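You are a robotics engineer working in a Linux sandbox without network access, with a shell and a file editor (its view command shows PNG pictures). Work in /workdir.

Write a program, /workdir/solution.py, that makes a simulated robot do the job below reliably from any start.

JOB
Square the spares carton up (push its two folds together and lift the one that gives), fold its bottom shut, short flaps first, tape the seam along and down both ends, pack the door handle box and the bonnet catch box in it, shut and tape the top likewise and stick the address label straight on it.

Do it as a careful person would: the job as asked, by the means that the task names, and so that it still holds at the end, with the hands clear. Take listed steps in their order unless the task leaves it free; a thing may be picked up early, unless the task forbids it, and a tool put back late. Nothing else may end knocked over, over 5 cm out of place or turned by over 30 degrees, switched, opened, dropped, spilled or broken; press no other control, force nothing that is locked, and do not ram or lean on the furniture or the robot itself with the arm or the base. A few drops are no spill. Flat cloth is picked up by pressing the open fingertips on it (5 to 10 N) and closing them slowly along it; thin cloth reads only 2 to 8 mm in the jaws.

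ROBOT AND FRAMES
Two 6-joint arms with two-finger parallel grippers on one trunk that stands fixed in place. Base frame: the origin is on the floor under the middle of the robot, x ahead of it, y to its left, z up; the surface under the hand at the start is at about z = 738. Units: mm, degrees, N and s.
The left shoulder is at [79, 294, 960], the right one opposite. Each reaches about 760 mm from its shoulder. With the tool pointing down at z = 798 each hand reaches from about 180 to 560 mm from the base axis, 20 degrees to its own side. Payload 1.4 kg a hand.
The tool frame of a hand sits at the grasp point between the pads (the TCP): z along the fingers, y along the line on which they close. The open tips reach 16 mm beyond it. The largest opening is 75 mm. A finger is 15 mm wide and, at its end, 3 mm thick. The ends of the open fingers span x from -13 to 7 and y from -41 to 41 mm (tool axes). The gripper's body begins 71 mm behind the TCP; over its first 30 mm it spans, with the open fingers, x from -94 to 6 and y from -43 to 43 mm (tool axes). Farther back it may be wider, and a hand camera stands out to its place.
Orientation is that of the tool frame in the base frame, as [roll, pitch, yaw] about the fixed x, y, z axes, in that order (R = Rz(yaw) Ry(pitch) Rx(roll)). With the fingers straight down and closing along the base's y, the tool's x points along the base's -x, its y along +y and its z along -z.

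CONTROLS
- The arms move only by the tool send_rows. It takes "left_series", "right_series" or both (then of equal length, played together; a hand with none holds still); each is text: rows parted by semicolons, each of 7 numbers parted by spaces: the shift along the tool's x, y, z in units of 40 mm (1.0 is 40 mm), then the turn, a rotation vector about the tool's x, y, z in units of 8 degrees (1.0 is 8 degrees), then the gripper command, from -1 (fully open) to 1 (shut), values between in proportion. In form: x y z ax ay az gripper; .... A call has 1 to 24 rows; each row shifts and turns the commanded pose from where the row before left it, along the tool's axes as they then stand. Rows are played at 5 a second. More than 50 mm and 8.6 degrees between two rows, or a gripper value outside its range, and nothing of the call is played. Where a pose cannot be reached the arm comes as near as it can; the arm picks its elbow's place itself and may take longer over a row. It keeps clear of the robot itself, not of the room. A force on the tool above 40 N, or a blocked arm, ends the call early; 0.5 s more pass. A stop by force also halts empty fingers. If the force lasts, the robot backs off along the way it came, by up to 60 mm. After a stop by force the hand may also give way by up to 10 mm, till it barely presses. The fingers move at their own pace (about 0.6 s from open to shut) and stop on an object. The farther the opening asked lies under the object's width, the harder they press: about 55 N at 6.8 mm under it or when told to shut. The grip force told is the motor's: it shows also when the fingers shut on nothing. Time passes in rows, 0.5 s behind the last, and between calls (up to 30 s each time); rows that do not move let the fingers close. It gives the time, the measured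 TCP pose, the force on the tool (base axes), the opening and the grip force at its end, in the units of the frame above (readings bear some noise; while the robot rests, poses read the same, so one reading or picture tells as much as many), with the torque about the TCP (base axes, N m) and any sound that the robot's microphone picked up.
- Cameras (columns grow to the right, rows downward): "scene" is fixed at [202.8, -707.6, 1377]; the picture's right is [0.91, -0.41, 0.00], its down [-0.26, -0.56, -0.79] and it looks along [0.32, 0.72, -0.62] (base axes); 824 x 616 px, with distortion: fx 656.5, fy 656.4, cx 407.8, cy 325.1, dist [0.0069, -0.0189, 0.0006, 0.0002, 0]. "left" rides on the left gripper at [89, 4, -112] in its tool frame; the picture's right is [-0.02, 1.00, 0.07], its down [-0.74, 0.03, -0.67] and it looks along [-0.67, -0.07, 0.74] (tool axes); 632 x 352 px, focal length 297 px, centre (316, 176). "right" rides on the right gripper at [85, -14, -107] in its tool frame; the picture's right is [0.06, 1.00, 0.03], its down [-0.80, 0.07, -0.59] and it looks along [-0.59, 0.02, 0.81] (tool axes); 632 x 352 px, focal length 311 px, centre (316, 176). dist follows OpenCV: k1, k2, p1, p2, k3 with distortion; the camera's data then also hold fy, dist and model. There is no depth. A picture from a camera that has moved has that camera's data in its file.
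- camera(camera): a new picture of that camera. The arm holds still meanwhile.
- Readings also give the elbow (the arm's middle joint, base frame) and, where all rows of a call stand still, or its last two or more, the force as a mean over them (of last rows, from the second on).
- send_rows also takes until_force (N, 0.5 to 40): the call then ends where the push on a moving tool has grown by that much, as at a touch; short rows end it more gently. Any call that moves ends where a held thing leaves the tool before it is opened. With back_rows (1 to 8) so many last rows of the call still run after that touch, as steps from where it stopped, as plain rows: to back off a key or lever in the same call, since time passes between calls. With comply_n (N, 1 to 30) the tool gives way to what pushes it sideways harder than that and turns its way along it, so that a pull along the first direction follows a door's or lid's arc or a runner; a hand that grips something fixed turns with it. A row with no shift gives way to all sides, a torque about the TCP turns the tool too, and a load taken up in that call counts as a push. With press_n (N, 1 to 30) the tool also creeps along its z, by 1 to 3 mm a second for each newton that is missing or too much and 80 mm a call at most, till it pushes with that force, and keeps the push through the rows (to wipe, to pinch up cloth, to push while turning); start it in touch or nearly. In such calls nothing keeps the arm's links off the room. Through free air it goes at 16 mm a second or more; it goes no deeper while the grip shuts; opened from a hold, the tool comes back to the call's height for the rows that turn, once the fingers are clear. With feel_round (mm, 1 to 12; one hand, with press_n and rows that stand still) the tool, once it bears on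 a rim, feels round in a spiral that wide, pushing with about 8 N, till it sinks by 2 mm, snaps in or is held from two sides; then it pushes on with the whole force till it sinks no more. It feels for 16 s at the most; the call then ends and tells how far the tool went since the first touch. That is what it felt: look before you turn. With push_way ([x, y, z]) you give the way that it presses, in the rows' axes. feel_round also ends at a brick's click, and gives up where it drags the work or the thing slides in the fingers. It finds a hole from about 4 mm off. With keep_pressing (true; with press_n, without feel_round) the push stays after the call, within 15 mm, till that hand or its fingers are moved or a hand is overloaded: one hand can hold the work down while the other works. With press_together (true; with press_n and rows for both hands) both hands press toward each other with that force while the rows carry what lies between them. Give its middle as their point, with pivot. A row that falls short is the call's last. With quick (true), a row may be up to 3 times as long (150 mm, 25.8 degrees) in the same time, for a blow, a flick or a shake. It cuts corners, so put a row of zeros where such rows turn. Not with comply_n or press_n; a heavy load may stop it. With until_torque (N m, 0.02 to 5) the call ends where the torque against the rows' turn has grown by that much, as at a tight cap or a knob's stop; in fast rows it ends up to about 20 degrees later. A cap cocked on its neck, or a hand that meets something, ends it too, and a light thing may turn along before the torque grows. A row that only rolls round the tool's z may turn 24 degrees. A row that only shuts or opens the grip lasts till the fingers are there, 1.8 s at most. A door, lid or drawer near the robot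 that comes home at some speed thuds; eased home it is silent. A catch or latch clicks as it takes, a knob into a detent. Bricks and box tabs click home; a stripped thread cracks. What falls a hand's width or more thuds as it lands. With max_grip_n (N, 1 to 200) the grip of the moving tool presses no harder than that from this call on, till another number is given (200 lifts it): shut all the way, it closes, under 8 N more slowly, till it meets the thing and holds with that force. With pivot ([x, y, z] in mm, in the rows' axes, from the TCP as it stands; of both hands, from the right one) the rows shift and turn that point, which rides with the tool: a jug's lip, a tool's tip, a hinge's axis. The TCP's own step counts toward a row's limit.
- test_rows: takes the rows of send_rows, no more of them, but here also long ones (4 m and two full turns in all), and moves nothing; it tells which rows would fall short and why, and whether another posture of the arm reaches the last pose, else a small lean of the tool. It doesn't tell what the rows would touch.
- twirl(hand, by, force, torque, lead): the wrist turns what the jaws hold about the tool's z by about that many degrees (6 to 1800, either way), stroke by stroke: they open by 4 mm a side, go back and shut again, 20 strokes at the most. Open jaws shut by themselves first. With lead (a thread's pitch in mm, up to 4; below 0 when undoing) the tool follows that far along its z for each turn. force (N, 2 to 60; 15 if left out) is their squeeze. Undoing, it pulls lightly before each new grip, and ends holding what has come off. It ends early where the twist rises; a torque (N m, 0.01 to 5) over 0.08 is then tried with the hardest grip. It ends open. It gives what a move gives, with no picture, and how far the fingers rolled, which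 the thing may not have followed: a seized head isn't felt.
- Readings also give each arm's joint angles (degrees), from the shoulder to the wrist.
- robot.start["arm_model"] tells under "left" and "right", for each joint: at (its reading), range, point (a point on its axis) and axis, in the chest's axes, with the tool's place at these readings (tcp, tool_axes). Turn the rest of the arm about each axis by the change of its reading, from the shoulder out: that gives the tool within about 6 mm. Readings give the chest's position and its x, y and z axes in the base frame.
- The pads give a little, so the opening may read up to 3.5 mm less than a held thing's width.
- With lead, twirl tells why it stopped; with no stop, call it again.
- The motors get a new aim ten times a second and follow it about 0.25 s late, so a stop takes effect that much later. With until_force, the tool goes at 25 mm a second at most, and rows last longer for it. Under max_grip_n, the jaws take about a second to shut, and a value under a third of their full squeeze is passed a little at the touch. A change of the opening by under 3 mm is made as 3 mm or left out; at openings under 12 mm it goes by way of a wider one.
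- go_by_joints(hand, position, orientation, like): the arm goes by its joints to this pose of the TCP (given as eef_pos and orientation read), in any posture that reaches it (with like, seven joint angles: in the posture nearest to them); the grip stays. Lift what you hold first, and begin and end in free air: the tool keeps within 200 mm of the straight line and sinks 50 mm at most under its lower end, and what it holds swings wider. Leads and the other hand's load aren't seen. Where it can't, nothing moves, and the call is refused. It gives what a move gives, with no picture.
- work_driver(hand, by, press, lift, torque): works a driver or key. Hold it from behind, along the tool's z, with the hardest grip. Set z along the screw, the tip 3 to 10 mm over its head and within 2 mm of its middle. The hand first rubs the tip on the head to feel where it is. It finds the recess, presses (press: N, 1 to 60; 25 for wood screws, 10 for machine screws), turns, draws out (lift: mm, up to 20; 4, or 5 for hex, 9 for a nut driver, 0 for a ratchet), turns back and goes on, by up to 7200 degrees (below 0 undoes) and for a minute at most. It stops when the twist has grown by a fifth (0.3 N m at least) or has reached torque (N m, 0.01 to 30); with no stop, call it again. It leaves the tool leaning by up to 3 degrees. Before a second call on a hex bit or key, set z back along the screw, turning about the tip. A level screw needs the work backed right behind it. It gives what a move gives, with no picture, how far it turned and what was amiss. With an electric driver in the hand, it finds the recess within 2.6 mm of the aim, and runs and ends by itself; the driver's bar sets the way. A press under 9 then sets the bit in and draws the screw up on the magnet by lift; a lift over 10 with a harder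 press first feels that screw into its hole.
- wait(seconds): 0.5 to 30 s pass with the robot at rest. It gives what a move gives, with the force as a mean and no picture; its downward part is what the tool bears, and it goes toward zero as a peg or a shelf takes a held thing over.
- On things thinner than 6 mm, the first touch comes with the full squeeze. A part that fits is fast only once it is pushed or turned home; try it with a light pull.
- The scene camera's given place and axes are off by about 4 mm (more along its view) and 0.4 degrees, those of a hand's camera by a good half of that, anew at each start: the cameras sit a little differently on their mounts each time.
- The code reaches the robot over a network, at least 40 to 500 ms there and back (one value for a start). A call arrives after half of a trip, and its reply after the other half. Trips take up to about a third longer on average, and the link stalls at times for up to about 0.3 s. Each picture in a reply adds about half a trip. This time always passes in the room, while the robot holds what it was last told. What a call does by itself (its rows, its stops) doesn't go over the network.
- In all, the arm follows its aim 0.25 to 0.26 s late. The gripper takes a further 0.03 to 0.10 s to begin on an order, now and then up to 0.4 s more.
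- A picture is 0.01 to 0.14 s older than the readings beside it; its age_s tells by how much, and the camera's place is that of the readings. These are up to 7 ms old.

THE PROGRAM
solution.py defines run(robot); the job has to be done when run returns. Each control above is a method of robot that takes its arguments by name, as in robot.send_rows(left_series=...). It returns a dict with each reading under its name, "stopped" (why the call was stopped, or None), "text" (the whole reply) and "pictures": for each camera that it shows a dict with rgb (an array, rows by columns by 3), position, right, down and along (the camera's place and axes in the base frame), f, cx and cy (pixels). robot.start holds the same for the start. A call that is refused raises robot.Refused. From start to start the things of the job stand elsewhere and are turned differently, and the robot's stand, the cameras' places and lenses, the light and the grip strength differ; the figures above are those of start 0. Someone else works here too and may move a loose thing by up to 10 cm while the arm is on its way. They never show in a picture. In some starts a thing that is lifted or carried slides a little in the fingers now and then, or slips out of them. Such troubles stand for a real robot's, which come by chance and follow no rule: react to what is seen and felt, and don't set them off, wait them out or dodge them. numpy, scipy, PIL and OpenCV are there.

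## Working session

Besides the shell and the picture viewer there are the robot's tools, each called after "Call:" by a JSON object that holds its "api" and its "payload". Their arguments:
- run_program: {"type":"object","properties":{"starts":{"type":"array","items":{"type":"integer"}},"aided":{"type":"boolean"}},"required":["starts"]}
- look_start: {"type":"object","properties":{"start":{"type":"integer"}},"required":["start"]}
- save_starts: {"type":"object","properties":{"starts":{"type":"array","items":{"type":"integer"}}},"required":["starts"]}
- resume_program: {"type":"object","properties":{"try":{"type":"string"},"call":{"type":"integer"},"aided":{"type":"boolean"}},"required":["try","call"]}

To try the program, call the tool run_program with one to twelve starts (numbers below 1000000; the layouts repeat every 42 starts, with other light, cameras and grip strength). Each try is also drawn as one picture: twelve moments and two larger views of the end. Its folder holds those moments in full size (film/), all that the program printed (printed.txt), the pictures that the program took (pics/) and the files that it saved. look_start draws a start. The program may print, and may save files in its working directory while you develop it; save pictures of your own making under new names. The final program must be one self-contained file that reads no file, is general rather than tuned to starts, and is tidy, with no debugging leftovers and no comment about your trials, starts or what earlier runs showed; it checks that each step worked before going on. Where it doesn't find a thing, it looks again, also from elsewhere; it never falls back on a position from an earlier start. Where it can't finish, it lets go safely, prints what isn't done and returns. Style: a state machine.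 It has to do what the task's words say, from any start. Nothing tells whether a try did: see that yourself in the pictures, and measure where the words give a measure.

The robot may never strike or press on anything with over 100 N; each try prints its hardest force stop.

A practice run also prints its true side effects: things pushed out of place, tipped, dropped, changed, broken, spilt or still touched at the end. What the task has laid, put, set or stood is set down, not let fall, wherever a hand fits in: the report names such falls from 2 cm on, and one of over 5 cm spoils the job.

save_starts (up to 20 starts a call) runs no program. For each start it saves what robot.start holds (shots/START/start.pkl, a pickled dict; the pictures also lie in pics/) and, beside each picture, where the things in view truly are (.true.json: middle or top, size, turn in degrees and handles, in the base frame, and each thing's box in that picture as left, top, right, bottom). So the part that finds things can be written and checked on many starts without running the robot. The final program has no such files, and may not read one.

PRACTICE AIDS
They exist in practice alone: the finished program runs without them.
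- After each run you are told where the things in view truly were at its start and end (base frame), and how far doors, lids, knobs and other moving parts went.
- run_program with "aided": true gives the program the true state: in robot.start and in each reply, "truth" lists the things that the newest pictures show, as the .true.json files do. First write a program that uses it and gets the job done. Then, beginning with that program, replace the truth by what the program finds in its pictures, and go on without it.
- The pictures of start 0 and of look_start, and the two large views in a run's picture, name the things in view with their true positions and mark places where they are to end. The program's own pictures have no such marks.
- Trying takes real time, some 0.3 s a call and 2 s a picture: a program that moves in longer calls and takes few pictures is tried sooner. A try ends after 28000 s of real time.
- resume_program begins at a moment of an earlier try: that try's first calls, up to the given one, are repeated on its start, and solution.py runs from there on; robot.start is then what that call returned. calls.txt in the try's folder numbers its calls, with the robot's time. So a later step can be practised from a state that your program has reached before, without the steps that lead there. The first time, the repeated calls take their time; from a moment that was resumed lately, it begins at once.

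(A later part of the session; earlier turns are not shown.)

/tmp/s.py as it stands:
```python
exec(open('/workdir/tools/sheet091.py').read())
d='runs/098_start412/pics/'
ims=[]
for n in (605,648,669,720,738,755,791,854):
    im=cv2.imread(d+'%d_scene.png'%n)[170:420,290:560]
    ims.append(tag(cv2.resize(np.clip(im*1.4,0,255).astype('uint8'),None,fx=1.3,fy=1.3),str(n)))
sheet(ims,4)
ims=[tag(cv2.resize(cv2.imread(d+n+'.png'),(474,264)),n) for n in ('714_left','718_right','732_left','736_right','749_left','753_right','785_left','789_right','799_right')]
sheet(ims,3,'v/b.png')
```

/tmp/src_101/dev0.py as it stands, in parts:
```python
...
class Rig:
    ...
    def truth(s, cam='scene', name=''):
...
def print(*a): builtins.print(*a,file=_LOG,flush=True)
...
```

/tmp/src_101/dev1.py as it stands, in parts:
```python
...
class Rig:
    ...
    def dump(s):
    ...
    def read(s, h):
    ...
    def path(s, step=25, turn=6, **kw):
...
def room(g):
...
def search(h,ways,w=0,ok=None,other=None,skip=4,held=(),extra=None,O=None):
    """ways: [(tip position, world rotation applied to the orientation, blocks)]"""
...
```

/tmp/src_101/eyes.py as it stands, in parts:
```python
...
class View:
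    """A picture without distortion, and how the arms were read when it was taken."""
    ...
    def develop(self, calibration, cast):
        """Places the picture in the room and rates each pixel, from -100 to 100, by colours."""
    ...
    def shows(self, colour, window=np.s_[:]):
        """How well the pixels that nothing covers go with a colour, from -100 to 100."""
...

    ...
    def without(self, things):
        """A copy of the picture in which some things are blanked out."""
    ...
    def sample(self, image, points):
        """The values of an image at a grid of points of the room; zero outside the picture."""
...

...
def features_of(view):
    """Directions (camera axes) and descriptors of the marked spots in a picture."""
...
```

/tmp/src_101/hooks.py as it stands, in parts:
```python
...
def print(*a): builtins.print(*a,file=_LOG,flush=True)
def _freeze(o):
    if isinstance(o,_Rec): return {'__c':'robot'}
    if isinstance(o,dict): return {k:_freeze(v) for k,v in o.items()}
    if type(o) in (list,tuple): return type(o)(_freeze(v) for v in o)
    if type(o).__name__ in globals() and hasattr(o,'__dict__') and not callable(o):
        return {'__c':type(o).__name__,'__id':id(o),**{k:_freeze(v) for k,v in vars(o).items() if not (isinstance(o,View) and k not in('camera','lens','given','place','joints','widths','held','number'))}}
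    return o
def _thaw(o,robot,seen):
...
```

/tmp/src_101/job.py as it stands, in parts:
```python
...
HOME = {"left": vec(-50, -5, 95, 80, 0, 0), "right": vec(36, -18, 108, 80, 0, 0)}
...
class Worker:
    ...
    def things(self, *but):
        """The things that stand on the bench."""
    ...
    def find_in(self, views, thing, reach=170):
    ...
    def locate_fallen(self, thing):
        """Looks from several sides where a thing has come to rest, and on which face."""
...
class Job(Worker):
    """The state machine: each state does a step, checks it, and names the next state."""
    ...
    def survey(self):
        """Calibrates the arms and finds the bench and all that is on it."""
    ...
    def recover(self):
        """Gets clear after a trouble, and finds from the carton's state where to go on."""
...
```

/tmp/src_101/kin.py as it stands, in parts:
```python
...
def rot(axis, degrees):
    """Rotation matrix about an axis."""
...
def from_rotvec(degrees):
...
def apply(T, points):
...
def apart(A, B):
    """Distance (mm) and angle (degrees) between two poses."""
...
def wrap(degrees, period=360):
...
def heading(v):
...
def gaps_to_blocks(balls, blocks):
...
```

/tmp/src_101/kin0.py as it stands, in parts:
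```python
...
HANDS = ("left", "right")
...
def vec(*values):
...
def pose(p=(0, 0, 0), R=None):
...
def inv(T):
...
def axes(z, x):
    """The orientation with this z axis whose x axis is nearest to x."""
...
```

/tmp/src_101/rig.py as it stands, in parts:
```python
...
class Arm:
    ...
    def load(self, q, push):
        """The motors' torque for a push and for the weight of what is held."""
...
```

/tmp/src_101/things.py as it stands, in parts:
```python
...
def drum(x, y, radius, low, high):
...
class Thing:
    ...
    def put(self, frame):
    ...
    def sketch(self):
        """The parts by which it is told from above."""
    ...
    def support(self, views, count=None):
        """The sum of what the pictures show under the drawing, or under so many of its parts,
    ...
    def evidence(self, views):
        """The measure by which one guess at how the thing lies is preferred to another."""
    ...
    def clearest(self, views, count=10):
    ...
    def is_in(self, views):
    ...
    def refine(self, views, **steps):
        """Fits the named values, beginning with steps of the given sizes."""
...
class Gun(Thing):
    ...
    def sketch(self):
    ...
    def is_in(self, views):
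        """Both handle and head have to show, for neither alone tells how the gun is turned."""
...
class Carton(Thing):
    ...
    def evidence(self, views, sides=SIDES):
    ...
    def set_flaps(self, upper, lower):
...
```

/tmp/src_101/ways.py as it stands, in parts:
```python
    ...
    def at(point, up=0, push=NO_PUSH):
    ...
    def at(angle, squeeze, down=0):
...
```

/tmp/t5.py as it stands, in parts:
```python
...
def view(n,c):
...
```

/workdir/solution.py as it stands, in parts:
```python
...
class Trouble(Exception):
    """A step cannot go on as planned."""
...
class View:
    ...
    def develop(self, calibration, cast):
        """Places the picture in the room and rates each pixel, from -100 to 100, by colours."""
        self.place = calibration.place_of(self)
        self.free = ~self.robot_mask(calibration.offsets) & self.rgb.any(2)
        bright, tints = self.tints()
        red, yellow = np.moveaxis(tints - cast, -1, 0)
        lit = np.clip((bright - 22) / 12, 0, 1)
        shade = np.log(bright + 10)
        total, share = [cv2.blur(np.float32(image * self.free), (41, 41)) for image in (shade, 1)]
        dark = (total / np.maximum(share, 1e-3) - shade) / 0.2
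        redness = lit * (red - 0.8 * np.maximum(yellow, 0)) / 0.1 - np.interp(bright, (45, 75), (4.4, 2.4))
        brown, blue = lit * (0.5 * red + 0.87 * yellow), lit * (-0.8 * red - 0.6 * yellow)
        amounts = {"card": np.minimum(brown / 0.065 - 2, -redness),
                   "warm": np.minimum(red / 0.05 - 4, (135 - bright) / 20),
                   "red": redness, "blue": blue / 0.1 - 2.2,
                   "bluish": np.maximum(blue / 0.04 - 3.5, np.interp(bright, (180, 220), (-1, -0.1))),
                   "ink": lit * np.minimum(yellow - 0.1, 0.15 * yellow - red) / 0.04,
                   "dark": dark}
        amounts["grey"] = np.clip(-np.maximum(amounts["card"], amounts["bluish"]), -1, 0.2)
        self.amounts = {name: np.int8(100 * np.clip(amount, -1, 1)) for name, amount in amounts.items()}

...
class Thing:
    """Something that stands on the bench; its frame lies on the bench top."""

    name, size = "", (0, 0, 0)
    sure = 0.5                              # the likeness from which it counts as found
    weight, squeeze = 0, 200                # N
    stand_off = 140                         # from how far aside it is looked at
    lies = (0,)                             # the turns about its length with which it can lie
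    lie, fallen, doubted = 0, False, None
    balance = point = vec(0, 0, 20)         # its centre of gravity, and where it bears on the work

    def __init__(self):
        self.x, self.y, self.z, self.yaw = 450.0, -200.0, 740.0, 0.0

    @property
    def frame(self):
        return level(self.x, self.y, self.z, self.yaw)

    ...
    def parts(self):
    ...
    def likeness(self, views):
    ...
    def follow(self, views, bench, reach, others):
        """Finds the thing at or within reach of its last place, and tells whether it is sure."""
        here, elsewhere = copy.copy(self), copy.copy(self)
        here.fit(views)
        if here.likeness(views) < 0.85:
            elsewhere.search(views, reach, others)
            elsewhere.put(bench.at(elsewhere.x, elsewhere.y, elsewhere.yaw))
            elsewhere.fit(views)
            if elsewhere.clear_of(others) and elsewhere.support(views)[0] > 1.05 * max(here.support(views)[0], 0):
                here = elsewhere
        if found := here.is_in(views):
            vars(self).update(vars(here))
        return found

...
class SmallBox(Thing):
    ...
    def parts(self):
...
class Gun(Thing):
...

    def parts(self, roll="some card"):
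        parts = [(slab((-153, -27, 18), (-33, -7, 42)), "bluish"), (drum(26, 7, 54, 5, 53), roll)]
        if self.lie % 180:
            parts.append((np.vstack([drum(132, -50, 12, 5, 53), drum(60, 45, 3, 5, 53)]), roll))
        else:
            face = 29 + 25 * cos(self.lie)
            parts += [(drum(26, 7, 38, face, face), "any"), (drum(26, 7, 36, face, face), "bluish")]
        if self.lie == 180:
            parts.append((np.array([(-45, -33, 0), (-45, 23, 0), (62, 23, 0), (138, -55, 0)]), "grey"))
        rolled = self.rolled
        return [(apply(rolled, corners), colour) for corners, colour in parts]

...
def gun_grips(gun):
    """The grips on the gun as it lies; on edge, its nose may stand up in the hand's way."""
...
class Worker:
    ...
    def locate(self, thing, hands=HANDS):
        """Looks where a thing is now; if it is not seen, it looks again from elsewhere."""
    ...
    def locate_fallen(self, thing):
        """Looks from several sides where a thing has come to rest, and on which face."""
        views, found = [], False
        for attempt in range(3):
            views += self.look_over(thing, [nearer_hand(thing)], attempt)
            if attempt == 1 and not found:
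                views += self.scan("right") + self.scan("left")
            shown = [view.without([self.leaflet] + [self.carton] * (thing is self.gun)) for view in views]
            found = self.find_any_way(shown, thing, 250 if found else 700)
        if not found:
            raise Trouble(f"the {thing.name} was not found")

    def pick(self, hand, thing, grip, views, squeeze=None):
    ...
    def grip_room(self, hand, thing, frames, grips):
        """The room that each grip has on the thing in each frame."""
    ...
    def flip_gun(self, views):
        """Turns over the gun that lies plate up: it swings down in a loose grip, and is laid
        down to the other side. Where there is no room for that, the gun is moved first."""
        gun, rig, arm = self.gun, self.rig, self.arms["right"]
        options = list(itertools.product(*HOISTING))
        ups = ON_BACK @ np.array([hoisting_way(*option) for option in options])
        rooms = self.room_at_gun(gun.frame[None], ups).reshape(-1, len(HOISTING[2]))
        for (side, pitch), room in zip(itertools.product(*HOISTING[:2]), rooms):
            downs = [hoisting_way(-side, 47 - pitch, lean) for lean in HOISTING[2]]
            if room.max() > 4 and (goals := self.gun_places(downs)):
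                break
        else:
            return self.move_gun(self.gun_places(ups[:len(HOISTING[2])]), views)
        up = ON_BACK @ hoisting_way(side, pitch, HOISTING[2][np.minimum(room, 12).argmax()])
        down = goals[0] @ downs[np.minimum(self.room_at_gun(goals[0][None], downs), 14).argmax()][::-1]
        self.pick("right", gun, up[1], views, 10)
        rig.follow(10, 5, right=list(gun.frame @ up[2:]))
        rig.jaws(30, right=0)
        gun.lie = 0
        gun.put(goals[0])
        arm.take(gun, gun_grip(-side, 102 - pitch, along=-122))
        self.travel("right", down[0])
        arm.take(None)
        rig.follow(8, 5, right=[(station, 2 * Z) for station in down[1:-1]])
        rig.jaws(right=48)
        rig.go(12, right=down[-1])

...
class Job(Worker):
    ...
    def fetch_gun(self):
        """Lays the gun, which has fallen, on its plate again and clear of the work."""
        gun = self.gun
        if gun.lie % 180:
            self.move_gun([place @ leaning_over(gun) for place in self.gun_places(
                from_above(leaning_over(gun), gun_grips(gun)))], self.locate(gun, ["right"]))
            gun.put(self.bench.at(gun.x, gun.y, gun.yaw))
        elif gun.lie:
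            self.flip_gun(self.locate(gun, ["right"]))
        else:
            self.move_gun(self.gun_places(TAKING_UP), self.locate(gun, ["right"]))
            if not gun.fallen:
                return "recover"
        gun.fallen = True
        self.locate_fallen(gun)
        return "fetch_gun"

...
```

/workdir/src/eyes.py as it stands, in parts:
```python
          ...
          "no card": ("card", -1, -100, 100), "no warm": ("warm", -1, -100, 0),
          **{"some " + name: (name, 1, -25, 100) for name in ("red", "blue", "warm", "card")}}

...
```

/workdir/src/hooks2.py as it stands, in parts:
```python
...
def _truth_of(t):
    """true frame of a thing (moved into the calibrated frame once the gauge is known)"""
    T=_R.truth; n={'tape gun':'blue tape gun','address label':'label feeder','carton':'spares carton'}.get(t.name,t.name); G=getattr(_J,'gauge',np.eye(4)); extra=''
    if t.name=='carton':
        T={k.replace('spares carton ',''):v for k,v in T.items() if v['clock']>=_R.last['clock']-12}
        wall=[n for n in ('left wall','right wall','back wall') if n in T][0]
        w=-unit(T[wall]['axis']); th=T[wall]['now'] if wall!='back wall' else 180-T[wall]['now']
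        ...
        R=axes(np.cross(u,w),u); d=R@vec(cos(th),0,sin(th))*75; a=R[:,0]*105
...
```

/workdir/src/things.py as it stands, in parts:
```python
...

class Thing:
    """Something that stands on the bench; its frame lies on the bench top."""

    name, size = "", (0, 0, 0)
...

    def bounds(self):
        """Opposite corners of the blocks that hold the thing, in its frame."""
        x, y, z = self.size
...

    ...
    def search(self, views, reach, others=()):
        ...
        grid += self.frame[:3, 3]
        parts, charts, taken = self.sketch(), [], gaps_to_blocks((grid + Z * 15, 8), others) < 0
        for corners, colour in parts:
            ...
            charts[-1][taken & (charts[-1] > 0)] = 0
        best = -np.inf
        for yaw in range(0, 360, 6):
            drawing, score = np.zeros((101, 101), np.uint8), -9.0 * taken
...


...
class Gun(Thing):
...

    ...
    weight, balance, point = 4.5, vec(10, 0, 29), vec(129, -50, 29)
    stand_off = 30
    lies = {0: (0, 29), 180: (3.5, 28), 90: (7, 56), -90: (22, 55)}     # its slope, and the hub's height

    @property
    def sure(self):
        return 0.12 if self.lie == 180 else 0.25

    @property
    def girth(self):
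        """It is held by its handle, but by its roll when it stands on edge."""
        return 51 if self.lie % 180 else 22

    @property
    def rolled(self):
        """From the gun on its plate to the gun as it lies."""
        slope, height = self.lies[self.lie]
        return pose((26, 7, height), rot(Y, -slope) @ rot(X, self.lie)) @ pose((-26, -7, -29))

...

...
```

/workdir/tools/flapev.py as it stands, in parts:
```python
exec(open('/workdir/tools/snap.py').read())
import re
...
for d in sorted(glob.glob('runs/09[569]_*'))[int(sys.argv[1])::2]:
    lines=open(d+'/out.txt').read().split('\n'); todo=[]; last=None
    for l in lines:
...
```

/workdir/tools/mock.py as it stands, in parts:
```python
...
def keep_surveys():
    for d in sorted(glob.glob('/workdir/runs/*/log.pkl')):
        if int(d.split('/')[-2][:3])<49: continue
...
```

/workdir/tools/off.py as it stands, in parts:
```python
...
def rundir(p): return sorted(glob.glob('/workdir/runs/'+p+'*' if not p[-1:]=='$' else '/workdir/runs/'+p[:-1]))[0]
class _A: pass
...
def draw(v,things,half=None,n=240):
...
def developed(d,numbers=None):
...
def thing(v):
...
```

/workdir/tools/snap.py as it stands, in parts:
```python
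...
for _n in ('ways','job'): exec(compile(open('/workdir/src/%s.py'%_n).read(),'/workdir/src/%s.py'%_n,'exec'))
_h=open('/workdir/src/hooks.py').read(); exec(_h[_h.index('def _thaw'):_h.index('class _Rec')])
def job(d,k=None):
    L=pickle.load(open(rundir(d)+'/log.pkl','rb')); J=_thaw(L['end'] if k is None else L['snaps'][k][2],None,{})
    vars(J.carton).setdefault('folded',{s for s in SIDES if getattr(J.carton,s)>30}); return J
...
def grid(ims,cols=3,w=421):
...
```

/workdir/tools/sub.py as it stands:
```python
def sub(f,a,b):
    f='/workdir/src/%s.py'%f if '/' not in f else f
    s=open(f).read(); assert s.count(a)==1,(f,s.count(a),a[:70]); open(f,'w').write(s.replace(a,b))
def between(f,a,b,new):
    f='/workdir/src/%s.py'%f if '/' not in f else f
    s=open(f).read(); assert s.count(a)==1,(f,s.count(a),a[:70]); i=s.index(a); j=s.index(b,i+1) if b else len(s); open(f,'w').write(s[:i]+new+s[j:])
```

```bash
cd /workdir; mkdir -p /tmp/falls; cat > tools/falls.py <<'E'
"""caches the views of every locate_fallen(gun) of the dev runs"""
exec(open('/workdir/tools/snap.py').read())
import re
for d in sorted(glob.glob('/workdir/runs/*')):
    n=os.path.basename(d)
    if int(n[:3])<76 or not os.path.exists(d+'/log.pkl'): continue
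    txt=open(d+'/out.txt').read()
    for m in re.finditer(r'^(take_gun|tape|clear|lay_out|fetch_gun): .*(left the tool|not in the jaws).*\n(\d+) recover.*\n((?:  .*\n)*)',txt,re.M):
        k=int(m[3]); nos=[int(x) for x in re.findall(r'see tape g #(\d+)',m[4])]
        if not nos: continue
        try:
            L=pickle.load(open(d+'/log.pkl','rb')); t0=L['snaps'][k][1]; first=1
            for c in L['calls']:
                if c[2].get('clock',0)>t0: break
                first+=c[0]=='camera'
            V=list(developed(n+'$',range(first,max(nos)+1))[1].values())
            S=L['snaps'][k+1][2] if k+1<len(L['snaps']) else L['end']
            pickle.dump(([vars(v) for v in V],S),open('/tmp/falls/%s_%d.pkl'%(n,k),'wb'))
            t=[v.truth['blue tape gun'] for v in V if 'blue tape gun' in v.truth]
            print(n[:3]+n[9:],k,len(V),'lie',S['gun'].get('lie',0),'tilt',t[-1]['tilt'] if t else None,end=' | ',flush=True)
        except Exception as e: print(n,k,repr(e)[:60])
E
python3 tools/falls.py; sed -n '/^def features_of/,/^class Eyes/p' src/eyes.py | grep -n -E "def |return" ; ls runs/101_start455/pics/*.png | sed 's/.*\///;s/.png//' | sort -n | awk -F_ '$1>400 && $1<800 {printf "%s%s ",$1,substr($2,1,1)}'; grep -n "def " src/kin.py
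```

```text
07735 10 5 lie 0 tilt 0 | 07741 9 5 lie 0 tilt 0 | 0781 25 5 lie 180 tilt 176 | 07812 35 5 lie 0 tilt 0 | 0789 28 5 lie 0 tilt 0 | 080127 26 5 lie 0 tilt 0 | 080142 11 5 lie 0 tilt 0 | 080142 13 5 lie 0 tilt 0 | 080150 12 5 lie 0 tilt 0 | 085171 4 5 lie 0 tilt 0 | 085171 15 5 lie 0 tilt 0 | 085171 25 5 lie 0 tilt 0 | 085173 13 5 lie 180 tilt 176 | 085173 17 5 lie -90 tilt 90 | 085192 27 13 lie 180 tilt 175 | 085194 25 5 lie 0 tilt 0 | 087215 13 5 lie 0 tilt 0 | 087215 15 5 lie 0 tilt 0 | 087224 24 5 lie 0 tilt 0 | 087246 10 5 lie 0 tilt 0 | 087246 29 5 lie 0 tilt 0 | 090252 10 5 lie 0 tilt 0 | 090252 15 5 lie -90 tilt 90 | 090252 23 5 lie 0 tilt 0 | 092330 10 5 lie 0 tilt 0 | 092332 13 5 lie 0 tilt 0 | 092332 15 5 lie 0 tilt 0 | 092333 13 5 lie 0 tilt 0 | 092335 11 5 lie 0 tilt 0 | 092335 13 5 lie 0 tilt 0 | 092335 15 5 lie 0 tilt 0 | 092335 17 5 lie 0 tilt 0 | 092335 19 5 lie 0 tilt 0 | 092335 21 5 lie 0 tilt 0 | 092335 23 5 lie 0 tilt 0 | 092335 25 5 lie 0 tilt 0 | 092335 27 5 lie 0 tilt 0 | 092335 29 5 lie 0 tilt 0 | 092335 31 5 lie 0 tilt 0 | 092335 33 5 lie 0 tilt 0 | 092335 38 13 lie 0 tilt 0 | 095337 12 5 lie 180 tilt 175 | 095337 15 13 lie 0 tilt 0 | 095350 31 5 lie 0 tilt 0 | 095358 25 5 lie 0 tilt 0 | 096380 33 5 lie 0 tilt 0 | 096380 35 5 lie 0 tilt 0 | 096384 27 5 lie 0 tilt 0 | 096384 32 5 lie 0 tilt 0 | 096393 31 5 lie 0 tilt 0 | 096395 10 5 lie 0 tilt 0 | 096395 39 5 lie 0 tilt 0 | 099418 13 13 lie 180 tilt 175 | 099418 18 5 lie 180 tilt 175 | 099420 11 5 lie 180 tilt 174 | 099431 28 5 lie 0 tilt 0 | 099431 30 5 lie 0 tilt 0 | 100419 12 5 lie 0 tilt 0 | 100421 12 12 lie 180 tilt 176 | 100423 30 5 lie 0 tilt 0 | 100423 42 5 lie 0 tilt 0 | 100424 29 5 lie 0 tilt 0 | 100434 27 13 lie 0 tilt 0 | 100434 33 5 lie 0 tilt 0 | 100434 39 5 lie 0 tilt 0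 | 1:def features_of(view):
7:        return np.zeros((0, 3)), np.zeros((0, 128))
9:    return (rays / np.linalg.norm(rays, axis=1, keepdims=True),
13:def shared_spots(features):
34:    return (np.unique(spot[often], return_inverse=True)[1],
45:    def __init__(self, values=np.zeros(30)):
50:    def place_of(self, view):
53:            return place
55:        return link_frames(hand, view.joints[hand] + self.offsets[hand])[-1] @ place
57:    def cross(self, views, sightings, weights):
67:        return spots, 320 * (sight / np.linalg.norm(sight, axis=1, keepdims=True) - rays)
70:    def fitted(cls, views, features):
89:        return (cls(values), spots[np.bincount(spot, true) >= 3],
402r 404s 408r 415r 424l 426s 440r 445r 447s 450r 452s 456l 459r 461s 464r 470r 489r 492r 494s 497r 499s 502r 508r 526l 531r 533s 536l 539r 541s 544r 551r 559l 561s 569l 585r 588r 590s 593r 596r 599r 602r 605r 609l 612l 615l 618r 620s 627r 630r 632s 635r 638r 641r 644r 647l 650l 653l 656r 658s 665r 668r 670s 673r 676r 679r 682r 685l 688l 691l 694l 696s 703l 706l 708s 712r 715r 718r 721r 724r 727l 730l 733l 736l 738s 743l 746l 748s 752r 755r 758r 761r 764r 767l 770l 773l 776l 778s 781l 784r 786s 788s 790s 792s 795r 798r 35:def vec(*values):
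39:def cos(degrees):
43:def sin(degrees):
47:def unit(v):
51:def rot(axis, degrees):
59:def from_rotvec(degrees):
64:def to_rotvec(R):
68:def pose(p=(0, 0, 0), R=np.eye(3)):
74:def level(x, y, z, yaw):
79:def inv(T):
83:def apply(T, points):
88:def axes(z, x):
94:def shifted(T, shift):
98:def blend(A, B, t):
103:def apart(A, B):
109:def wrap(degrees, period=360):
113:def heading(v):
136:def tip_at(point, R):
141:def link_frames(hand, q):
152:def joints_for(hand, T):
172:def jacobian(hand, q, point):
180:def droop(hand, q, load=0):
203:def arm_balls(hand, q, opening, held=()):
213:def shunned(balls):
219:def block(frame, low, high):
225:def gaps_to_blocks(balls, blocks):
235:def gap_between(a, b):
```

```bash
cd /workdir && cat > tools/nolog.py <<'E'
"""rebuilds a Job from the pictures of a final-build run (needs shots/N/start.pkl)"""
exec(open('/workdir/tools/snap.py').read())
def rebuilt(d,upto):
    d=rundir(d); R=_A(); R.start=pickle.load(open('/workdir/shots/%s/start.pkl'%d.split('start')[-1],'rb')); J=Job(R); V={}
    fs=sorted((int(os.path.basename(f).split('_')[0]),f) for f in glob.glob(d+'/pics/*.png'))
    for n,f in fs:
        if not 0<n<=upto: continue
        c=f[:-4].split('_')[-1]; P=json.load(open(f[:-4]+'.json')); P['rgb']=cv2.imread(f)[:,:,::-1]
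        if len(V)<47:
            for h in HANDS: J.arms[h].read_joints=HOME[h]; J.arms[h].width=0
        if c in HANDS:
            T=pose(P['position'],axes(P['along'],P['right']))@inv(J.eyes.mounts[c])
            J.arms[c].read({c+'_orientation':Rotation.from_matrix(T[:3,:3]).as_euler('xyz',degrees=True),c+'_eef_pos':T[:3,3],c+'_width':75*(len(V)>43 or 20<len(V)<26),c+'_joint angles':[0]*7})
        V[n]=View(c,P,J.arms); V[n].number=n
    J.views=list(V.values())[:47]; J.features=[features_of(v) for v in J.views]; J.look_around=lambda:None; J.survey()
    for v in list(V.values())[47:]: v.develop(J.eyes.calibration,J.eyes.casts[v.camera])
    return J,V
E
cat > /tmp/t7.py <<'E'
exec(open('/workdir/tools/nolog.py').read())
exec(_h[_h.index('def _freeze'):_h.index('def _thaw')]); _Rec=_A
J,V=rebuilt('101_start455',710); C=J.carton
C.lying=False; C.skew=90.; C.set_flaps(60.,0); C.put(J.bench.at(430,-108,-43)); J.find_in([V[703],V[706],V[708]],C)
print([(t.name[:5],round(t.x),round(t.y),round(t.yaw)) for t in J.things()],C.z,J.bench.plane)
J.gun_place=J.gun.frame; J.gun.put(J.bench.at(500,-250,0)); J.gun.fallen=True
for k,(a,b) in enumerate(((585,620),(627,658),(665,696))):
    pickle.dump(([{x:y for x,y in vars(v).items() if x!='slopes'} for n,v in V.items() if a<=n<=b],_freeze(J)),open('/tmp/falls/101_start455_%d.pkl'%k,'wb'))
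def col(v): return np.uint8(np.dstack([v.shows('bluish')+100.,v.shows('warm')+100.,v.shows('card')+100.]))
W=[V[n] for n in (585,588,590,596,618)]
grid([v.rgb[:,:,::-1] for v in W]+[col(v) for v in W],5,300)
E
python3 /tmp/t7.py
```

```text
[('carto', 419, -116, -45), ('tape ', 349, -599, 11), ('addre', 596, 78, -92), ('leafl', 742, -366, -96), ('door ', 383, 65, 153), ('bonne', 329, 170, 165)] 729.2745497847596 [  0.   -0.  726.8]Traceback (most recent call last):
  File "/tmp/t7.py", line 8, in <module>
    pickle.dump(([{x:y for x,y in vars(v).items() if x!='slopes'} for n,v in V.items() if a<=n<=b],_freeze(J)),open('/tmp/falls/101_start455_%d.pkl'%k,'wb'))
    ~~~~~~~~~~~^^^^^^^^^^^^^^^^^^^^^^^^^^^^^^^^^^^^^^^^^^^^^^^^^^^^^^^^^^^^^^^^^^^^^^^^^^^^^^^^^^^^^^^^^^^^^^^^^^^^^^^^^^^^^^^^^^^^^^^^^^^^^^^^^^^^^^^^^^^^^^
AttributeError: Can't get local object 'rebuilt.<locals>.<lambda>'
```

View /workdir/v/a.png

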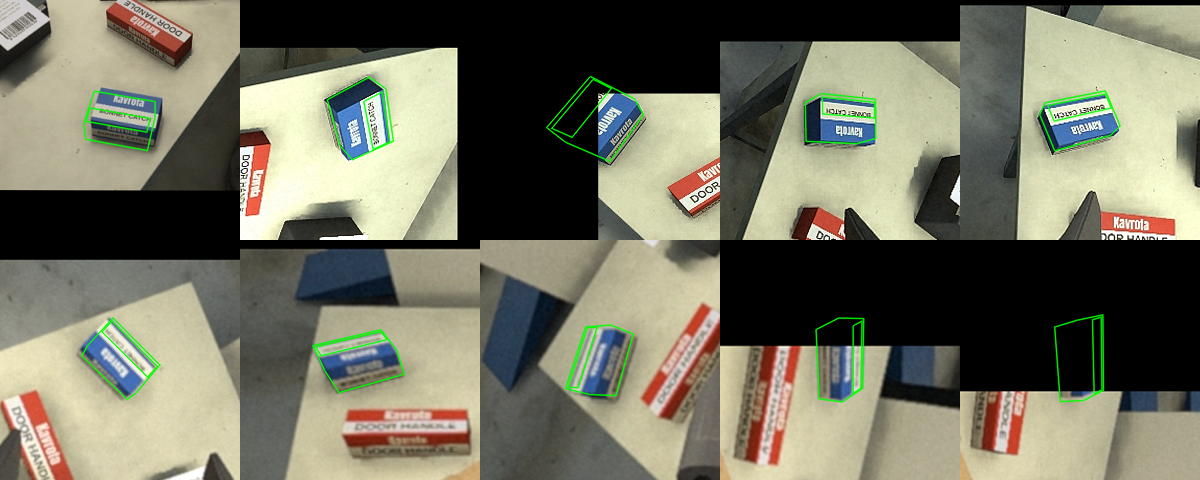

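```bash
cd /workdir && sed -i 's/J.look_around=lambda:None; J.survey()$/J.look_around=lambda:None; J.survey(); del J.look_around/' tools/nolog.py && python3 /tmp/t7.py
```

```text
[('carto', 419, -116, -45), ('tape ', 349, -599, 11), ('addre', 596, 78, -92), ('leafl', 742, -366, -96), ('door ', 383, 65, 153), ('bonne', 329, 170, 165)] 729.2745497847596 [  0.   -0.  726.8]
```

View /workdir/v/a.png

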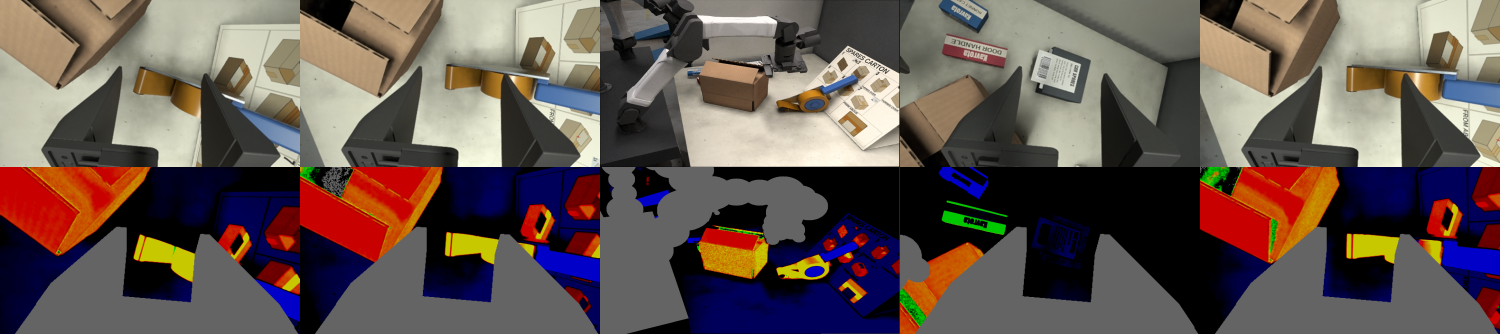

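```bash
cd /workdir && python3 - <<'E'
exec(open('/workdir/tools/sub.py').read())
sub('things','''class Thing:
    """Something that''','''def chart_of(views, colour, points, doubt=0.3):
    """How well a grid of points goes with a colour, from -1 to 1; less where few pictures show it."""
    return (sum(view.sample(view.shows(colour), points) / 100 for view in views)
            / (doubt + sum(view.sample(view.free, points) for view in views)))


class Thing:
    """Something that''')
between('things','''        parts, charts, taken = self.sketch(), [], gaps''','''        best = -np.inf
        for yaw in range(0, 360, 6)''','''        parts, taken = self.sketch(), gaps_to_blocks((grid + Z * 15, 8), others) < 0
        charts = np.array([chart_of(views, colour, grid + Z * corners[:, 2].max()) for corners, colour in parts])
        charts[taken & (charts > 0)] = 0
''')
sub('things','''its slope, and the hub's height

''','''its slope, and the hub's height
    dip = cant = 0.0                        # its tilt from that lie, where it is propped on something

    @property
    def frame(self):
        return super().frame @ pose(R=rot(Y, self.dip) @ rot(X, self.cant))

    @property
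    def propped(self):
        return bool(self.dip or self.cant)

    def put(self, frame):
        super().put(frame)
        self.dip = self.cant = 0.0

''')
sub('things','''    def bounds(self):
        return [((-154, -28, 0)''','''    def search_aloft(self, views, room, random):
        """Tries poses of all kinds about the bluest spots in the room, and fits the best one."""
        handle = np.linspace((-148, -17, 30), (-38, -17, 30), 8)
        head = np.vstack([drum(26, 7, 47, 10, 48)[::3], [(132, -50, 12), (132, -50, 46)] * 2])
        spots = self.middle + random.uniform((-400, -400, -20), (400, 400, 300), (600, 600, 3))
        spots = spots.reshape(-1, 3)[np.argsort(-chart_of(views, "bluish", spots, 1), None)[:300]]
        frames = pose(np.repeat(spots, 100, 0), Rotation.random(30000, random).as_matrix()) @ pose(-handle[4])
        for spread in (12, 8, 5, 3, 0):
            merit = chart_of(views, "bluish", apply(frames, handle), 1).mean(1) + chart_of(views, "some warm", apply(frames, head), 1).mean(1)
            merit += np.minimum(gaps_to_blocks((apply(frames, np.vstack([handle[::2], head[::2]])), 10), room).min(1) + 10, 0) / 20
            shifts, turns = random.normal(0, spread, (2, 10000, 3))
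            frames = np.repeat(frames[np.argsort(-merit)[:200]], 50, 0) @ pose(shifts, from_rotvec(turns))
        self.lie = min(self.lies, key=lambda lie: abs(wrap(lie - heading(frames[0, 2, 2:0:-1]))))
        frame = frames[0] @ inv(self.rolled)
        self.put(frame)
        self.cant, self.dip, self.yaw = Rotation.from_matrix(frame[:3, :3]).as_euler("xyz", degrees=True)
        self.refine(self.clearest(views, 6), x=5, y=5, z=5, yaw=4, dip=4, cant=6)

    def bounds(self):
        return [((-154, -28, 0)''')
E
cat > /tmp/t8.py <<'E'
exec(open('/workdir/tools/snap.py').read())
def case(f):
    VV,S=pickle.load(open(f,'rb')); J=_thaw(S,None,{}); V=[]
    for d in VV: v=object.__new__(View); vars(v).update(d); V.append(v)
    return J,V
if __name__=='__main__':
  ims=[]
  for f in sorted(sum([glob.glob('/tmp/falls/'+p) for p in sys.argv[1:]],[])):
    J,V=case(f); t0=time.time(); W=[v.without(J.waiting) for v in V]
    g=copy.copy(J.gun); g.search_aloft(W,J.room(J.gun),np.random.default_rng(0)); n=os.path.basename(f)[:-4]
    print(n[:3]+n[9:],'lie',J.gun.lie,g.lie,'dip %.0f cant %.0f up %.0f'%(g.dip,g.cant,g.z-J.gun.z),'apart %.0f %.0f'%apart(g.frame@g.rolled,J.gun.frame@J.gun.rolled),'ev %.0f/%.0f handle %.0f/%.0f'%(J.gun.evidence(W),g.evidence(W),J.gun.support(W,1)[0]/60,g.support(W,1)[0]/60),'' if g.is_in(W) else 'NOT IN','%.0fs'%(time.time()-t0),flush=True)
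    ims+=[draw(v,[g],220,160) for v in g.clearest(W,3)+[W[-1]]]
  ims=ims[:24]; ims+=[0*ims[0]]*(-len(ims)%8); cv2.imwrite('v/a.png',np.vstack([np.hstack(ims[i:i+8]) for i in range(0,len(ims),8)]))
E
sed -n '59,72p;109,116p;225,233p' src/kin.py; python3 /tmp/t8.py '101*' '085_start173*' '090_start252_15*'
```

```text
def from_rotvec(degrees):
    angle = np.linalg.norm(degrees)
    return rot(degrees, angle) if angle > 1e-9 else np.eye(3)


def to_rotvec(R):
    return Rotation.from_matrix(R).as_rotvec(degrees=True)


def pose(p=(0, 0, 0), R=np.eye(3)):
    T = np.zeros(np.broadcast_shapes(np.shape(p)[:-1], R.shape[:-2]) + (4, 4))
    T[..., :3, :3], T[..., :3, 3], T[..., 3, 3] = R, p, 1
    return T

def wrap(degrees, period=360):
    return (degrees + period / 2) % period - period / 2


def heading(v):
    return math.degrees(math.atan2(v[1], v[0]))


def gaps_to_blocks(balls, blocks):
    centres, radii = balls
    gap = np.full(centres.shape[:-1], 999.0)
    for frame, half in blocks:
        beyond = np.abs((centres - frame[:3, 3]) @ frame[:3, :3]) - half
        gap = np.minimum(gap, np.linalg.norm(np.maximum(beyond, 0), axis=-1)
                         + np.minimum(beyond.max(-1), 0))
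    return gap - radii
Traceback (most recent call last):
  File "/tmp/t8.py", line 10, in <module>
    g=copy.copy(J.gun); g.search_aloft(W,J.room(J.gun),np.random.default_rng(0)); n=os.path.basename(f)[:-4]
                        ~~~~~~~~~~~~~~^^^^^^^^^^^^^^^^^^^^^^^^^^^^^^^^^^^^^^^^^^
  File "/workdir/src/things.py", line 348, in search_aloft
    frames = np.repeat(frames[np.argsort(-merit)[:200]], 50, 0) @ pose(shifts, from_rotvec(turns))
                                                                               ~~~~~~~~~~~^^^^^^^
  File "/workdir/src/kin.py", line 61, in from_rotvec
    return rot(degrees, angle) if angle > 1e-9 else np.eye(3)
           ~~~^^^^^^^^^^^^^^^^
  File "/workdir/src/kin.py", line 53, in rot
    x, y, z = unit(axis)
    ^^^^^^^
ValueError: too many values to unpack (expected 3)
```

View /workdir/v/a.png

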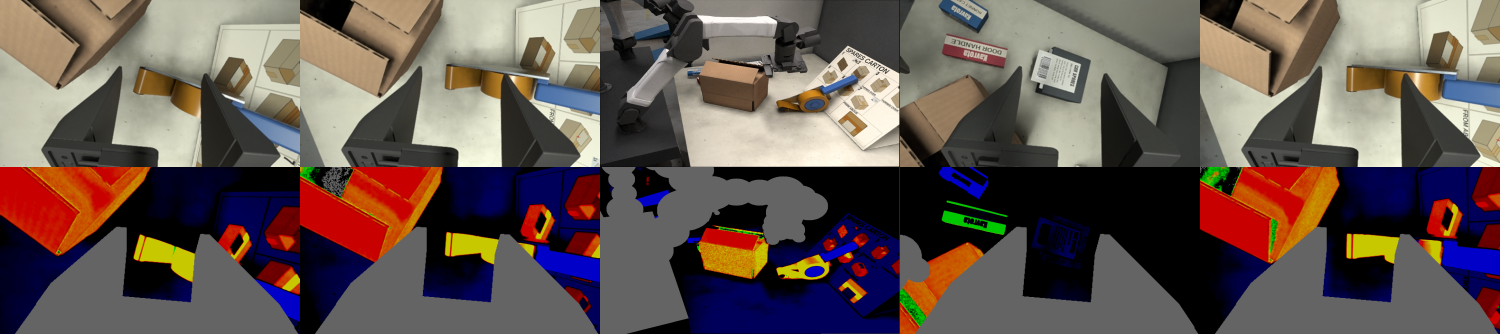

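```bash
cd /workdir && python3 - <<'E'
exec(open('/workdir/tools/sub.py').read())
sub('kin','''    angle = np.linalg.norm(degrees)
    return rot(degrees, angle) if angle > 1e-9 else np.eye(3)
''','''    return Rotation.from_rotvec(degrees, degrees=True).as_matrix()
''')
E
python3 /tmp/t8.py '101*' '085_start173*' '090_start252_15*'
```

```text
085173_13 lie 180 180 dip -36 cant 12 up 235 apart 259 48 ev 172/50 handle 64/25  3s
085173_17 lie -90 -90 dip -10 cant 2 up 8 apart 7 11 ev 522/576 handle 139/153  3s
090252_15 lie -90 -90 dip -2 cant -2 up 3 apart 4 3 ev 659/659 handle 140/137  3s
101455_0 lie 0 -90 dip 21 cant -36 up 199 apart 304 172 ev -332/212 handle -138/89  3s
101455_1 lie 0 0 dip 37 cant -92 up 74 apart 194 164 ev -309/616 handle -124/316  4s
101455_2 lie 0 -90 dip 26 cant -26 up 171 apart 271 169 ev -268/222 handle -138/91  4s
```

View /workdir/v/a.png

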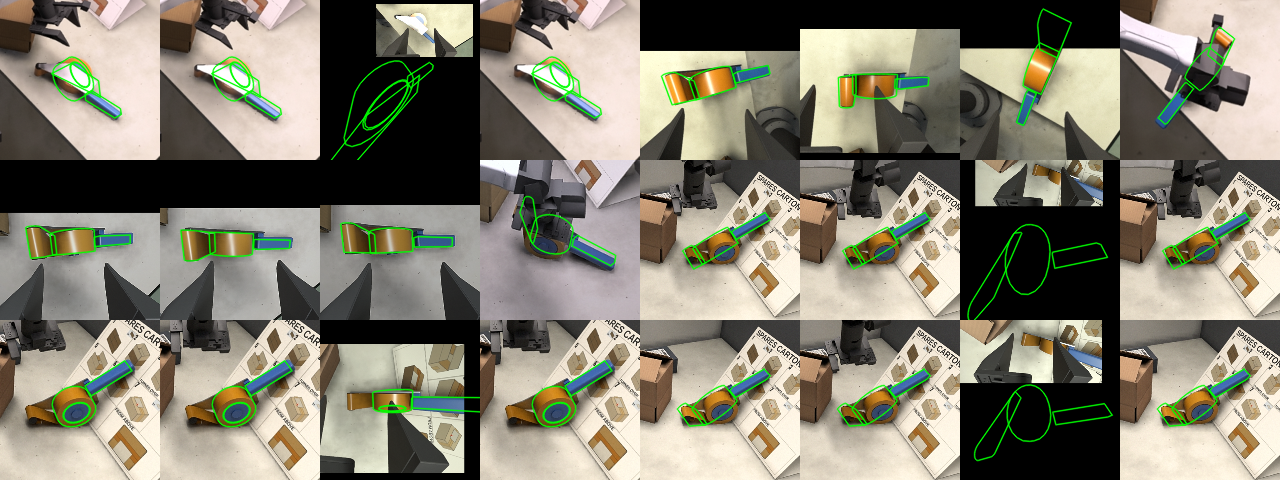

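```bash
cd /workdir && md5sum solution.py final_101.py.txt
```

```text
f091417e0364e2577b0e259c72de46bb  solution.py
f091417e0364e2577b0e259c72de46bb  final_101.py.txt
```

```bash
cd /workdir && python3 - <<'E'
exec(open('/workdir/tools/sub.py').read())
between('things','''    def search_aloft(self''','''    def bounds(self):
        return [((-154, -28, 0)''','''    def search_aloft(self, views, room, random):
        """Tries poses of all kinds about the bluest spots in the room, and fits the best one
        that rests on something."""
        def merit(frames):
            gaps = gaps_to_blocks((apply(frames, np.vstack([handle[::2], head[::2]])), 10), room).min(1)
            return (sum(chart_of(views, colour, apply(frames, points), 8).mean(1)
                        for points, colour in ((handle, "some bluish"), (head, "some warm")))
                    - np.maximum(np.abs(gaps) - 10, 0) / 200)

        handle = np.linspace((-148, -17, 30), (-38, -17, 30), 8)
        head = np.vstack([drum(26, 7, 47, 10, 48)[::3], drum(132, -50, 6, 10, 48)[::9]])
        spots = self.middle + random.uniform((-400, -400, -20), (400, 400, 300), (600, 600, 3))
        spots = spots.reshape(-1, 3)[np.argsort(-chart_of(views, "some bluish", spots, 8), None)[:150]]
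        turns = Rotation.from_quat(random.normal(size=(30000, 4))).as_matrix()
        frames = pose(np.repeat(spots, 200, 0), turns) @ pose(-handle[4])
        for spread in (14, 11, 8, 6, 4, 3, 0):
            shifts, turns = random.normal(0, spread, (2, 12000, 3))
            frames = np.repeat(frames[np.argsort(-merit(frames))[:400]], 30, 0) @ pose(shifts, from_rotvec(turns))
        self.prop(frames[0], (90, -90))
        self.refine(self.clearest(views, 8), x=5, y=5, z=5, yaw=4, dip=4, cant=6)
        self.prop(self.frame @ self.rolled, self.lies)

    def prop(self, plate, lies):
        """Gives the gun's plate a pose, as a tilt from the nearest of some lies."""
        self.lie = min(lies, key=lambda lie: abs(wrap(lie - heading(plate[2, 2:0:-1]))))
        frame = plate @ inv(self.rolled)
        self.put(frame)
        self.cant, self.dip, self.yaw = Rotation.from_matrix(frame[:3, :3]).as_euler("xyz", degrees=True)

''')
sub('eyes','''("red", "blue", "warm", "card")''','''("red", "blue", "bluish", "warm", "card")''')
E
python3 /tmp/t8.py '101*' '085_start173*' '090_start252_15*'
```

```text
085173_13 lie 180 180 dip 13 cant -16 up -20 apart 28 21 ev 172/119 handle 64/57  4s
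085173_17 lie -90 90 dip -10 cant 8 up 28 apart 65 172 ev 522/512 handle 139/122  4s
090252_15 lie -90 -90 dip -3 cant -2 up 4 apart 5 3 ev 659/658 handle 140/137  4s
101455_0 lie 0 0 dip 35 cant -38 up 66 apart 197 177 ev -332/495 handle -138/297  5s
101455_1 lie 0 -90 dip 57 cant 14 up 48 apart 195 168 ev -309/880 handle -124/297  5s
101455_2 lie 0 0 dip 34 cant -28 up 66 apart 195 174 ev -268/345 handle -138/239  5s
```

```bash
cd /workdir && python3 - <<'E'
exec(open('/workdir/tools/sub.py').read())
between('things','''    def search_aloft(self''','''    def prop(self''','''    def rough_pose(self, views, room, random):
        """Of poses of all kinds about the bluest spots in the room, the best that rests on something."""
        def merit(plates):
            gaps = gaps_to_blocks((apply(plates, np.vstack([handle[::2], head[::2]])), 10), room).min(1)
            return (sum(chart_of(views, colour, apply(plates, points), 8).mean(1)
                        for points, colour in ((handle, "some bluish"), (head, "some warm")))
                    - np.maximum(np.abs(gaps) - 10, 0) / 200)

        handle = self.handle + np.linspace(-55 * X, 55 * X, 8)
        head = np.vstack([drum(26, 7, 47, 10, 48)[::3], drum(132, -50, 6, 10, 48)[::9]])
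        spots = self.middle + random.uniform((-400, -400, -20), (400, 400, 300), (600, 600, 3))
        spots = spots.reshape(-1, 3)[np.argsort(-chart_of(views, "some bluish", spots, 8), None)[:150]]
        turns = Rotation.from_quat(random.normal(size=(30000, 4))).as_matrix()
        plates = pose(np.repeat(spots, 200, 0), turns) @ pose(-self.handle)
        for spread in (14, 11, 8, 6, 4, 3, 0):
            shifts, turns = random.normal(0, spread, (2, 12000, 3))
            best = plates[np.argsort(-merit(plates))[:400]]
            plates = np.repeat(best, 30, 0) @ pose(shifts, from_rotvec(turns))
        return plates[0]

    def propped_guess(self, views, room, random):
        """A copy of the gun in whatever pose fits best, from starts all round its handle."""
        plate, guesses = self.rough_pose(views, room, random), []
        for roll in range(0, 360, 45):
            guess = copy.copy(self)
            guess.prop(plate @ pose(self.handle, rot(X, roll)) @ pose(-self.handle), (90, -90))
            guess.refine(views, x=5, y=5, z=5, yaw=4, dip=4, cant=12)
            guesses.append(guess)
        guess = max(guesses, key=lambda guess: guess.evidence(views))
        guess.prop(guess.frame @ guess.rolled, self.lies)
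        return guess

''')
sub('things','''    stand_off = 30
''','''    stand_off, handle = 30, vec(-93, -17, 30)
''')
E
sed -i 's/g=copy.copy(J.gun); g.search_aloft(W,J.room(J.gun),np.random.default_rng(0))/g=J.gun.propped_guess(W,J.room(J.gun),np.random.default_rng(0))/' /tmp/t8.py
python3 /tmp/t8.py '101*' '085_start173*' '090_start252_15*'
```

```text
085173_13 lie 180 90 dip 41 cant -1 up -76 apart 104 93 ev 172/6 handle 64/31 NOT IN 9s
085173_17 lie -90 -90 dip -10 cant 1 up 6 apart 5 10 ev 522/577 handle 139/153  9s
090252_15 lie -90 -90 dip -0 cant 1 up 2 apart 2 1 ev 659/661 handle 140/141  8s
101455_0 lie 0 -90 dip 57 cant -30 up 55 apart 195 160 ev -332/926 handle -138/316  12s
101455_1 lie 0 -90 dip 57 cant -28 up 54 apart 195 160 ev -309/921 handle -124/341  12s
101455_2 lie 0 -90 dip 57 cant -25 up 53 apart 194 162 ev -268/718 handle -138/251  11s
```

```bash
cd /workdir && cp v/a.png v/b.png && python3 -c "
import cv2; a=cv2.imread('v/b.png'); cv2.imwrite('v/b.png',a[320:])" ; (python3 /tmp/t8.py '07*' '08*' '090*' '092_start33[0-3]*' > /tmp/a.txt 2>&1 & python3 /tmp/t8.py '092_start335_11*' '092_start335_38*' '095*' '096*' '099*' '100*' > /tmp/b.txt 2>&1; wait); cat /tmp/a.txt /tmp/b.txt | python3 -c "
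import sys,re
L=[l.strip() for l in sys.stdin]; print(len(L))
def r(l):
    m=re.search(r'ev (-?\d+)/(-?\d+)',l); return (int(m[2])-int(m[1]))/(abs(int(m[1]))+1) if m else 99
for l in sorted(L,key=r)[-7:]: print(l)"
```

```text
54
087224_24 lie 0 0 dip 2 cant -0 up 2 apart 3 2 ev 676/672 handle 196/201  7s
090252_15 lie -90 -90 dip -0 cant 1 up 2 apart 2 1 ev 659/661 handle 140/141  7s
080150_12 lie 0 0 dip -0 cant 0 up -3 apart 4 1 ev 464/466 handle 67/71  7s
085194_25 lie 0 0 dip 6 cant -3 up 3 apart 5 7 ev 562/565 handle 161/171  8s
0781_25 lie 180 180 dip 3 cant -3 up -6 apart 8 5 ev 313/326 handle 127/127  8s
085173_17 lie -90 -90 dip -10 cant 1 up 6 apart 5 10 ev 522/577 handle 139/153  8s
092335_38 lie 0 0 dip -9 cant 35 up 132 apart 222 46 ev 570/741 handle 84/-18  15s
```

View /workdir/v/b.png

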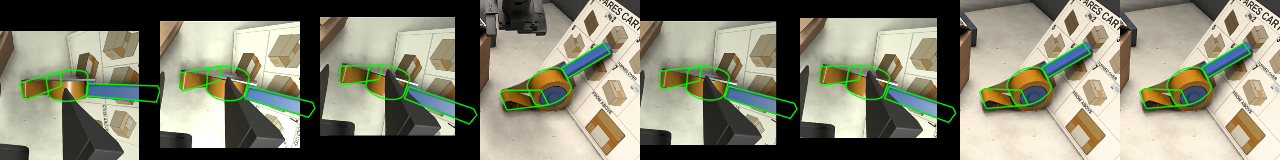

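```bash
cd /workdir; python3 - <<'E'
exec(open('/workdir/tools/sub.py').read())
sub('eyes','''("red", "blue", "bluish", "warm", "card")''','''("red", "blue", "bluish", "warm", "card", "roll")''')
sub('eyes','''        self.amounts = {name''','''        amounts["roll"] = np.maximum(amounts["warm"], amounts["bluish"])
        self.amounts = {name''')
sub('things','''    def parts(self, roll="some card"):
''','''    def parts(self, roll=None):
        roll = roll or ("some roll" if self.propped else "some card")
''')
sub('things','''    lie, fallen, doubted = 0, False, None
''','''    lie, fallen, propped, doubted = 0, False, False, None
''')
sub('things','''        if here.likeness(views) < 0.85:''','''        if here.likeness(views) < 0.85 and not self.propped:''')
sub('job','''        views, found = [], False
        for attempt in range(3):''','''        views, found = [], False
        thing.put(self.bench.at(thing.x, thing.y, thing.yaw))
        for attempt in range(3):''')
sub('job','''        if not found:
            raise Trouble(f"the {thing.name} was not found")
''','''        if thing is self.gun:
            self.find_propped([view.without(self.waiting) for view in views])
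        if not found and not thing.propped:
            raise Trouble(f"the {thing.name} was not found")

    def find_propped(self, views):
        """Takes the gun to lean on something, if its handle then fits the pictures much better."""
        guess = self.gun.propped_guess(views, self.room(self.gun), self.eyes.random)
        if guess.is_in(views) and guess.support(views, 1)[0] > 1.6 * max(self.gun.support(views, 1)[0], 2500):
            vars(self.gun).update(vars(guess))
''')
sub('job','''            gun.put(self.bench.at(gun.x, gun.y, gun.yaw))
''','')
sub('job','''            if room.max() > 4 and (goals''','''            if room.max() > 4 and not gun.propped and (goals''')
E
sed -i "s/vars(v).update(d); V.append(v)/vars(v).update(d); V.append(v); v.amounts['roll']=np.maximum(v.amounts['warm'],v.amounts['bluish'])/" /tmp/t8.py
cat > /tmp/t9.py <<'E'
__name__='x'; exec(open('/tmp/t8.py').read()); ims=[]
for k in range(3):
    J,V=case('/tmp/falls/101_start455_%d.pkl'%k); g=J.gun
    J.look_over=lambda t,h,a=0:[V[:1],V[1:3],V[-2:]][a]; J.scan=lambda h:[v for v in V[3:-2] if v.camera==h]
    f=J.find_propped; J.find_propped=lambda W:(print('level',g.lie,g.support(W,1)[0]//60,end=' '),f(W),print('then',g.support(W,1)[0]//60,end=' '))
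    J.locate_fallen(g); print(g.lie,vec(g.x,g.y,g.z,g.yaw,g.dip,g.cant).round(),end=' ')
    ims+=[draw(v,[g],220,160) for v in (V[1],V[-1])]
    J.locate(g,['right']); print(vec(g.x,g.y,g.yaw).round(),'room',np.sort(J.grip_room('right',g,g.frame,gun_grips(g)))[-4:].round())
    pickle.dump(g.frame@g.rolled,open('/tmp/plate.pkl','wb'))
    J.pick=lambda *a:print('pick'); J.put_down=lambda h,G:print('put',G[:3,3].round()); J.drag=lambda *a,**k:print('drag'); J.locate_fallen=lambda t:0
    J.fetch_gun()
cv2.imwrite('v/a.png',np.hstack(ims))
E
python3 /tmp/t9.py
```

```text
level 0 -138.0 then 290.0 -90 [ 715. -313.  781.  165.   59.    2.] [ 716. -312.  166.] room [14. 15. 25. 30.]
drag
level 0 -124.0 then 322.0 -90 [ 716. -308.  781.  161.   59.   -5.] [ 716. -304.  161.] room [15. 20. 25. 31.]
drag
level 0 -138.0 then 236.0 -90 [ 716. -312.  779.  165.   59.    2.] [ 716. -310.  166.] room [13. 17. 25. 30.]
drag
```

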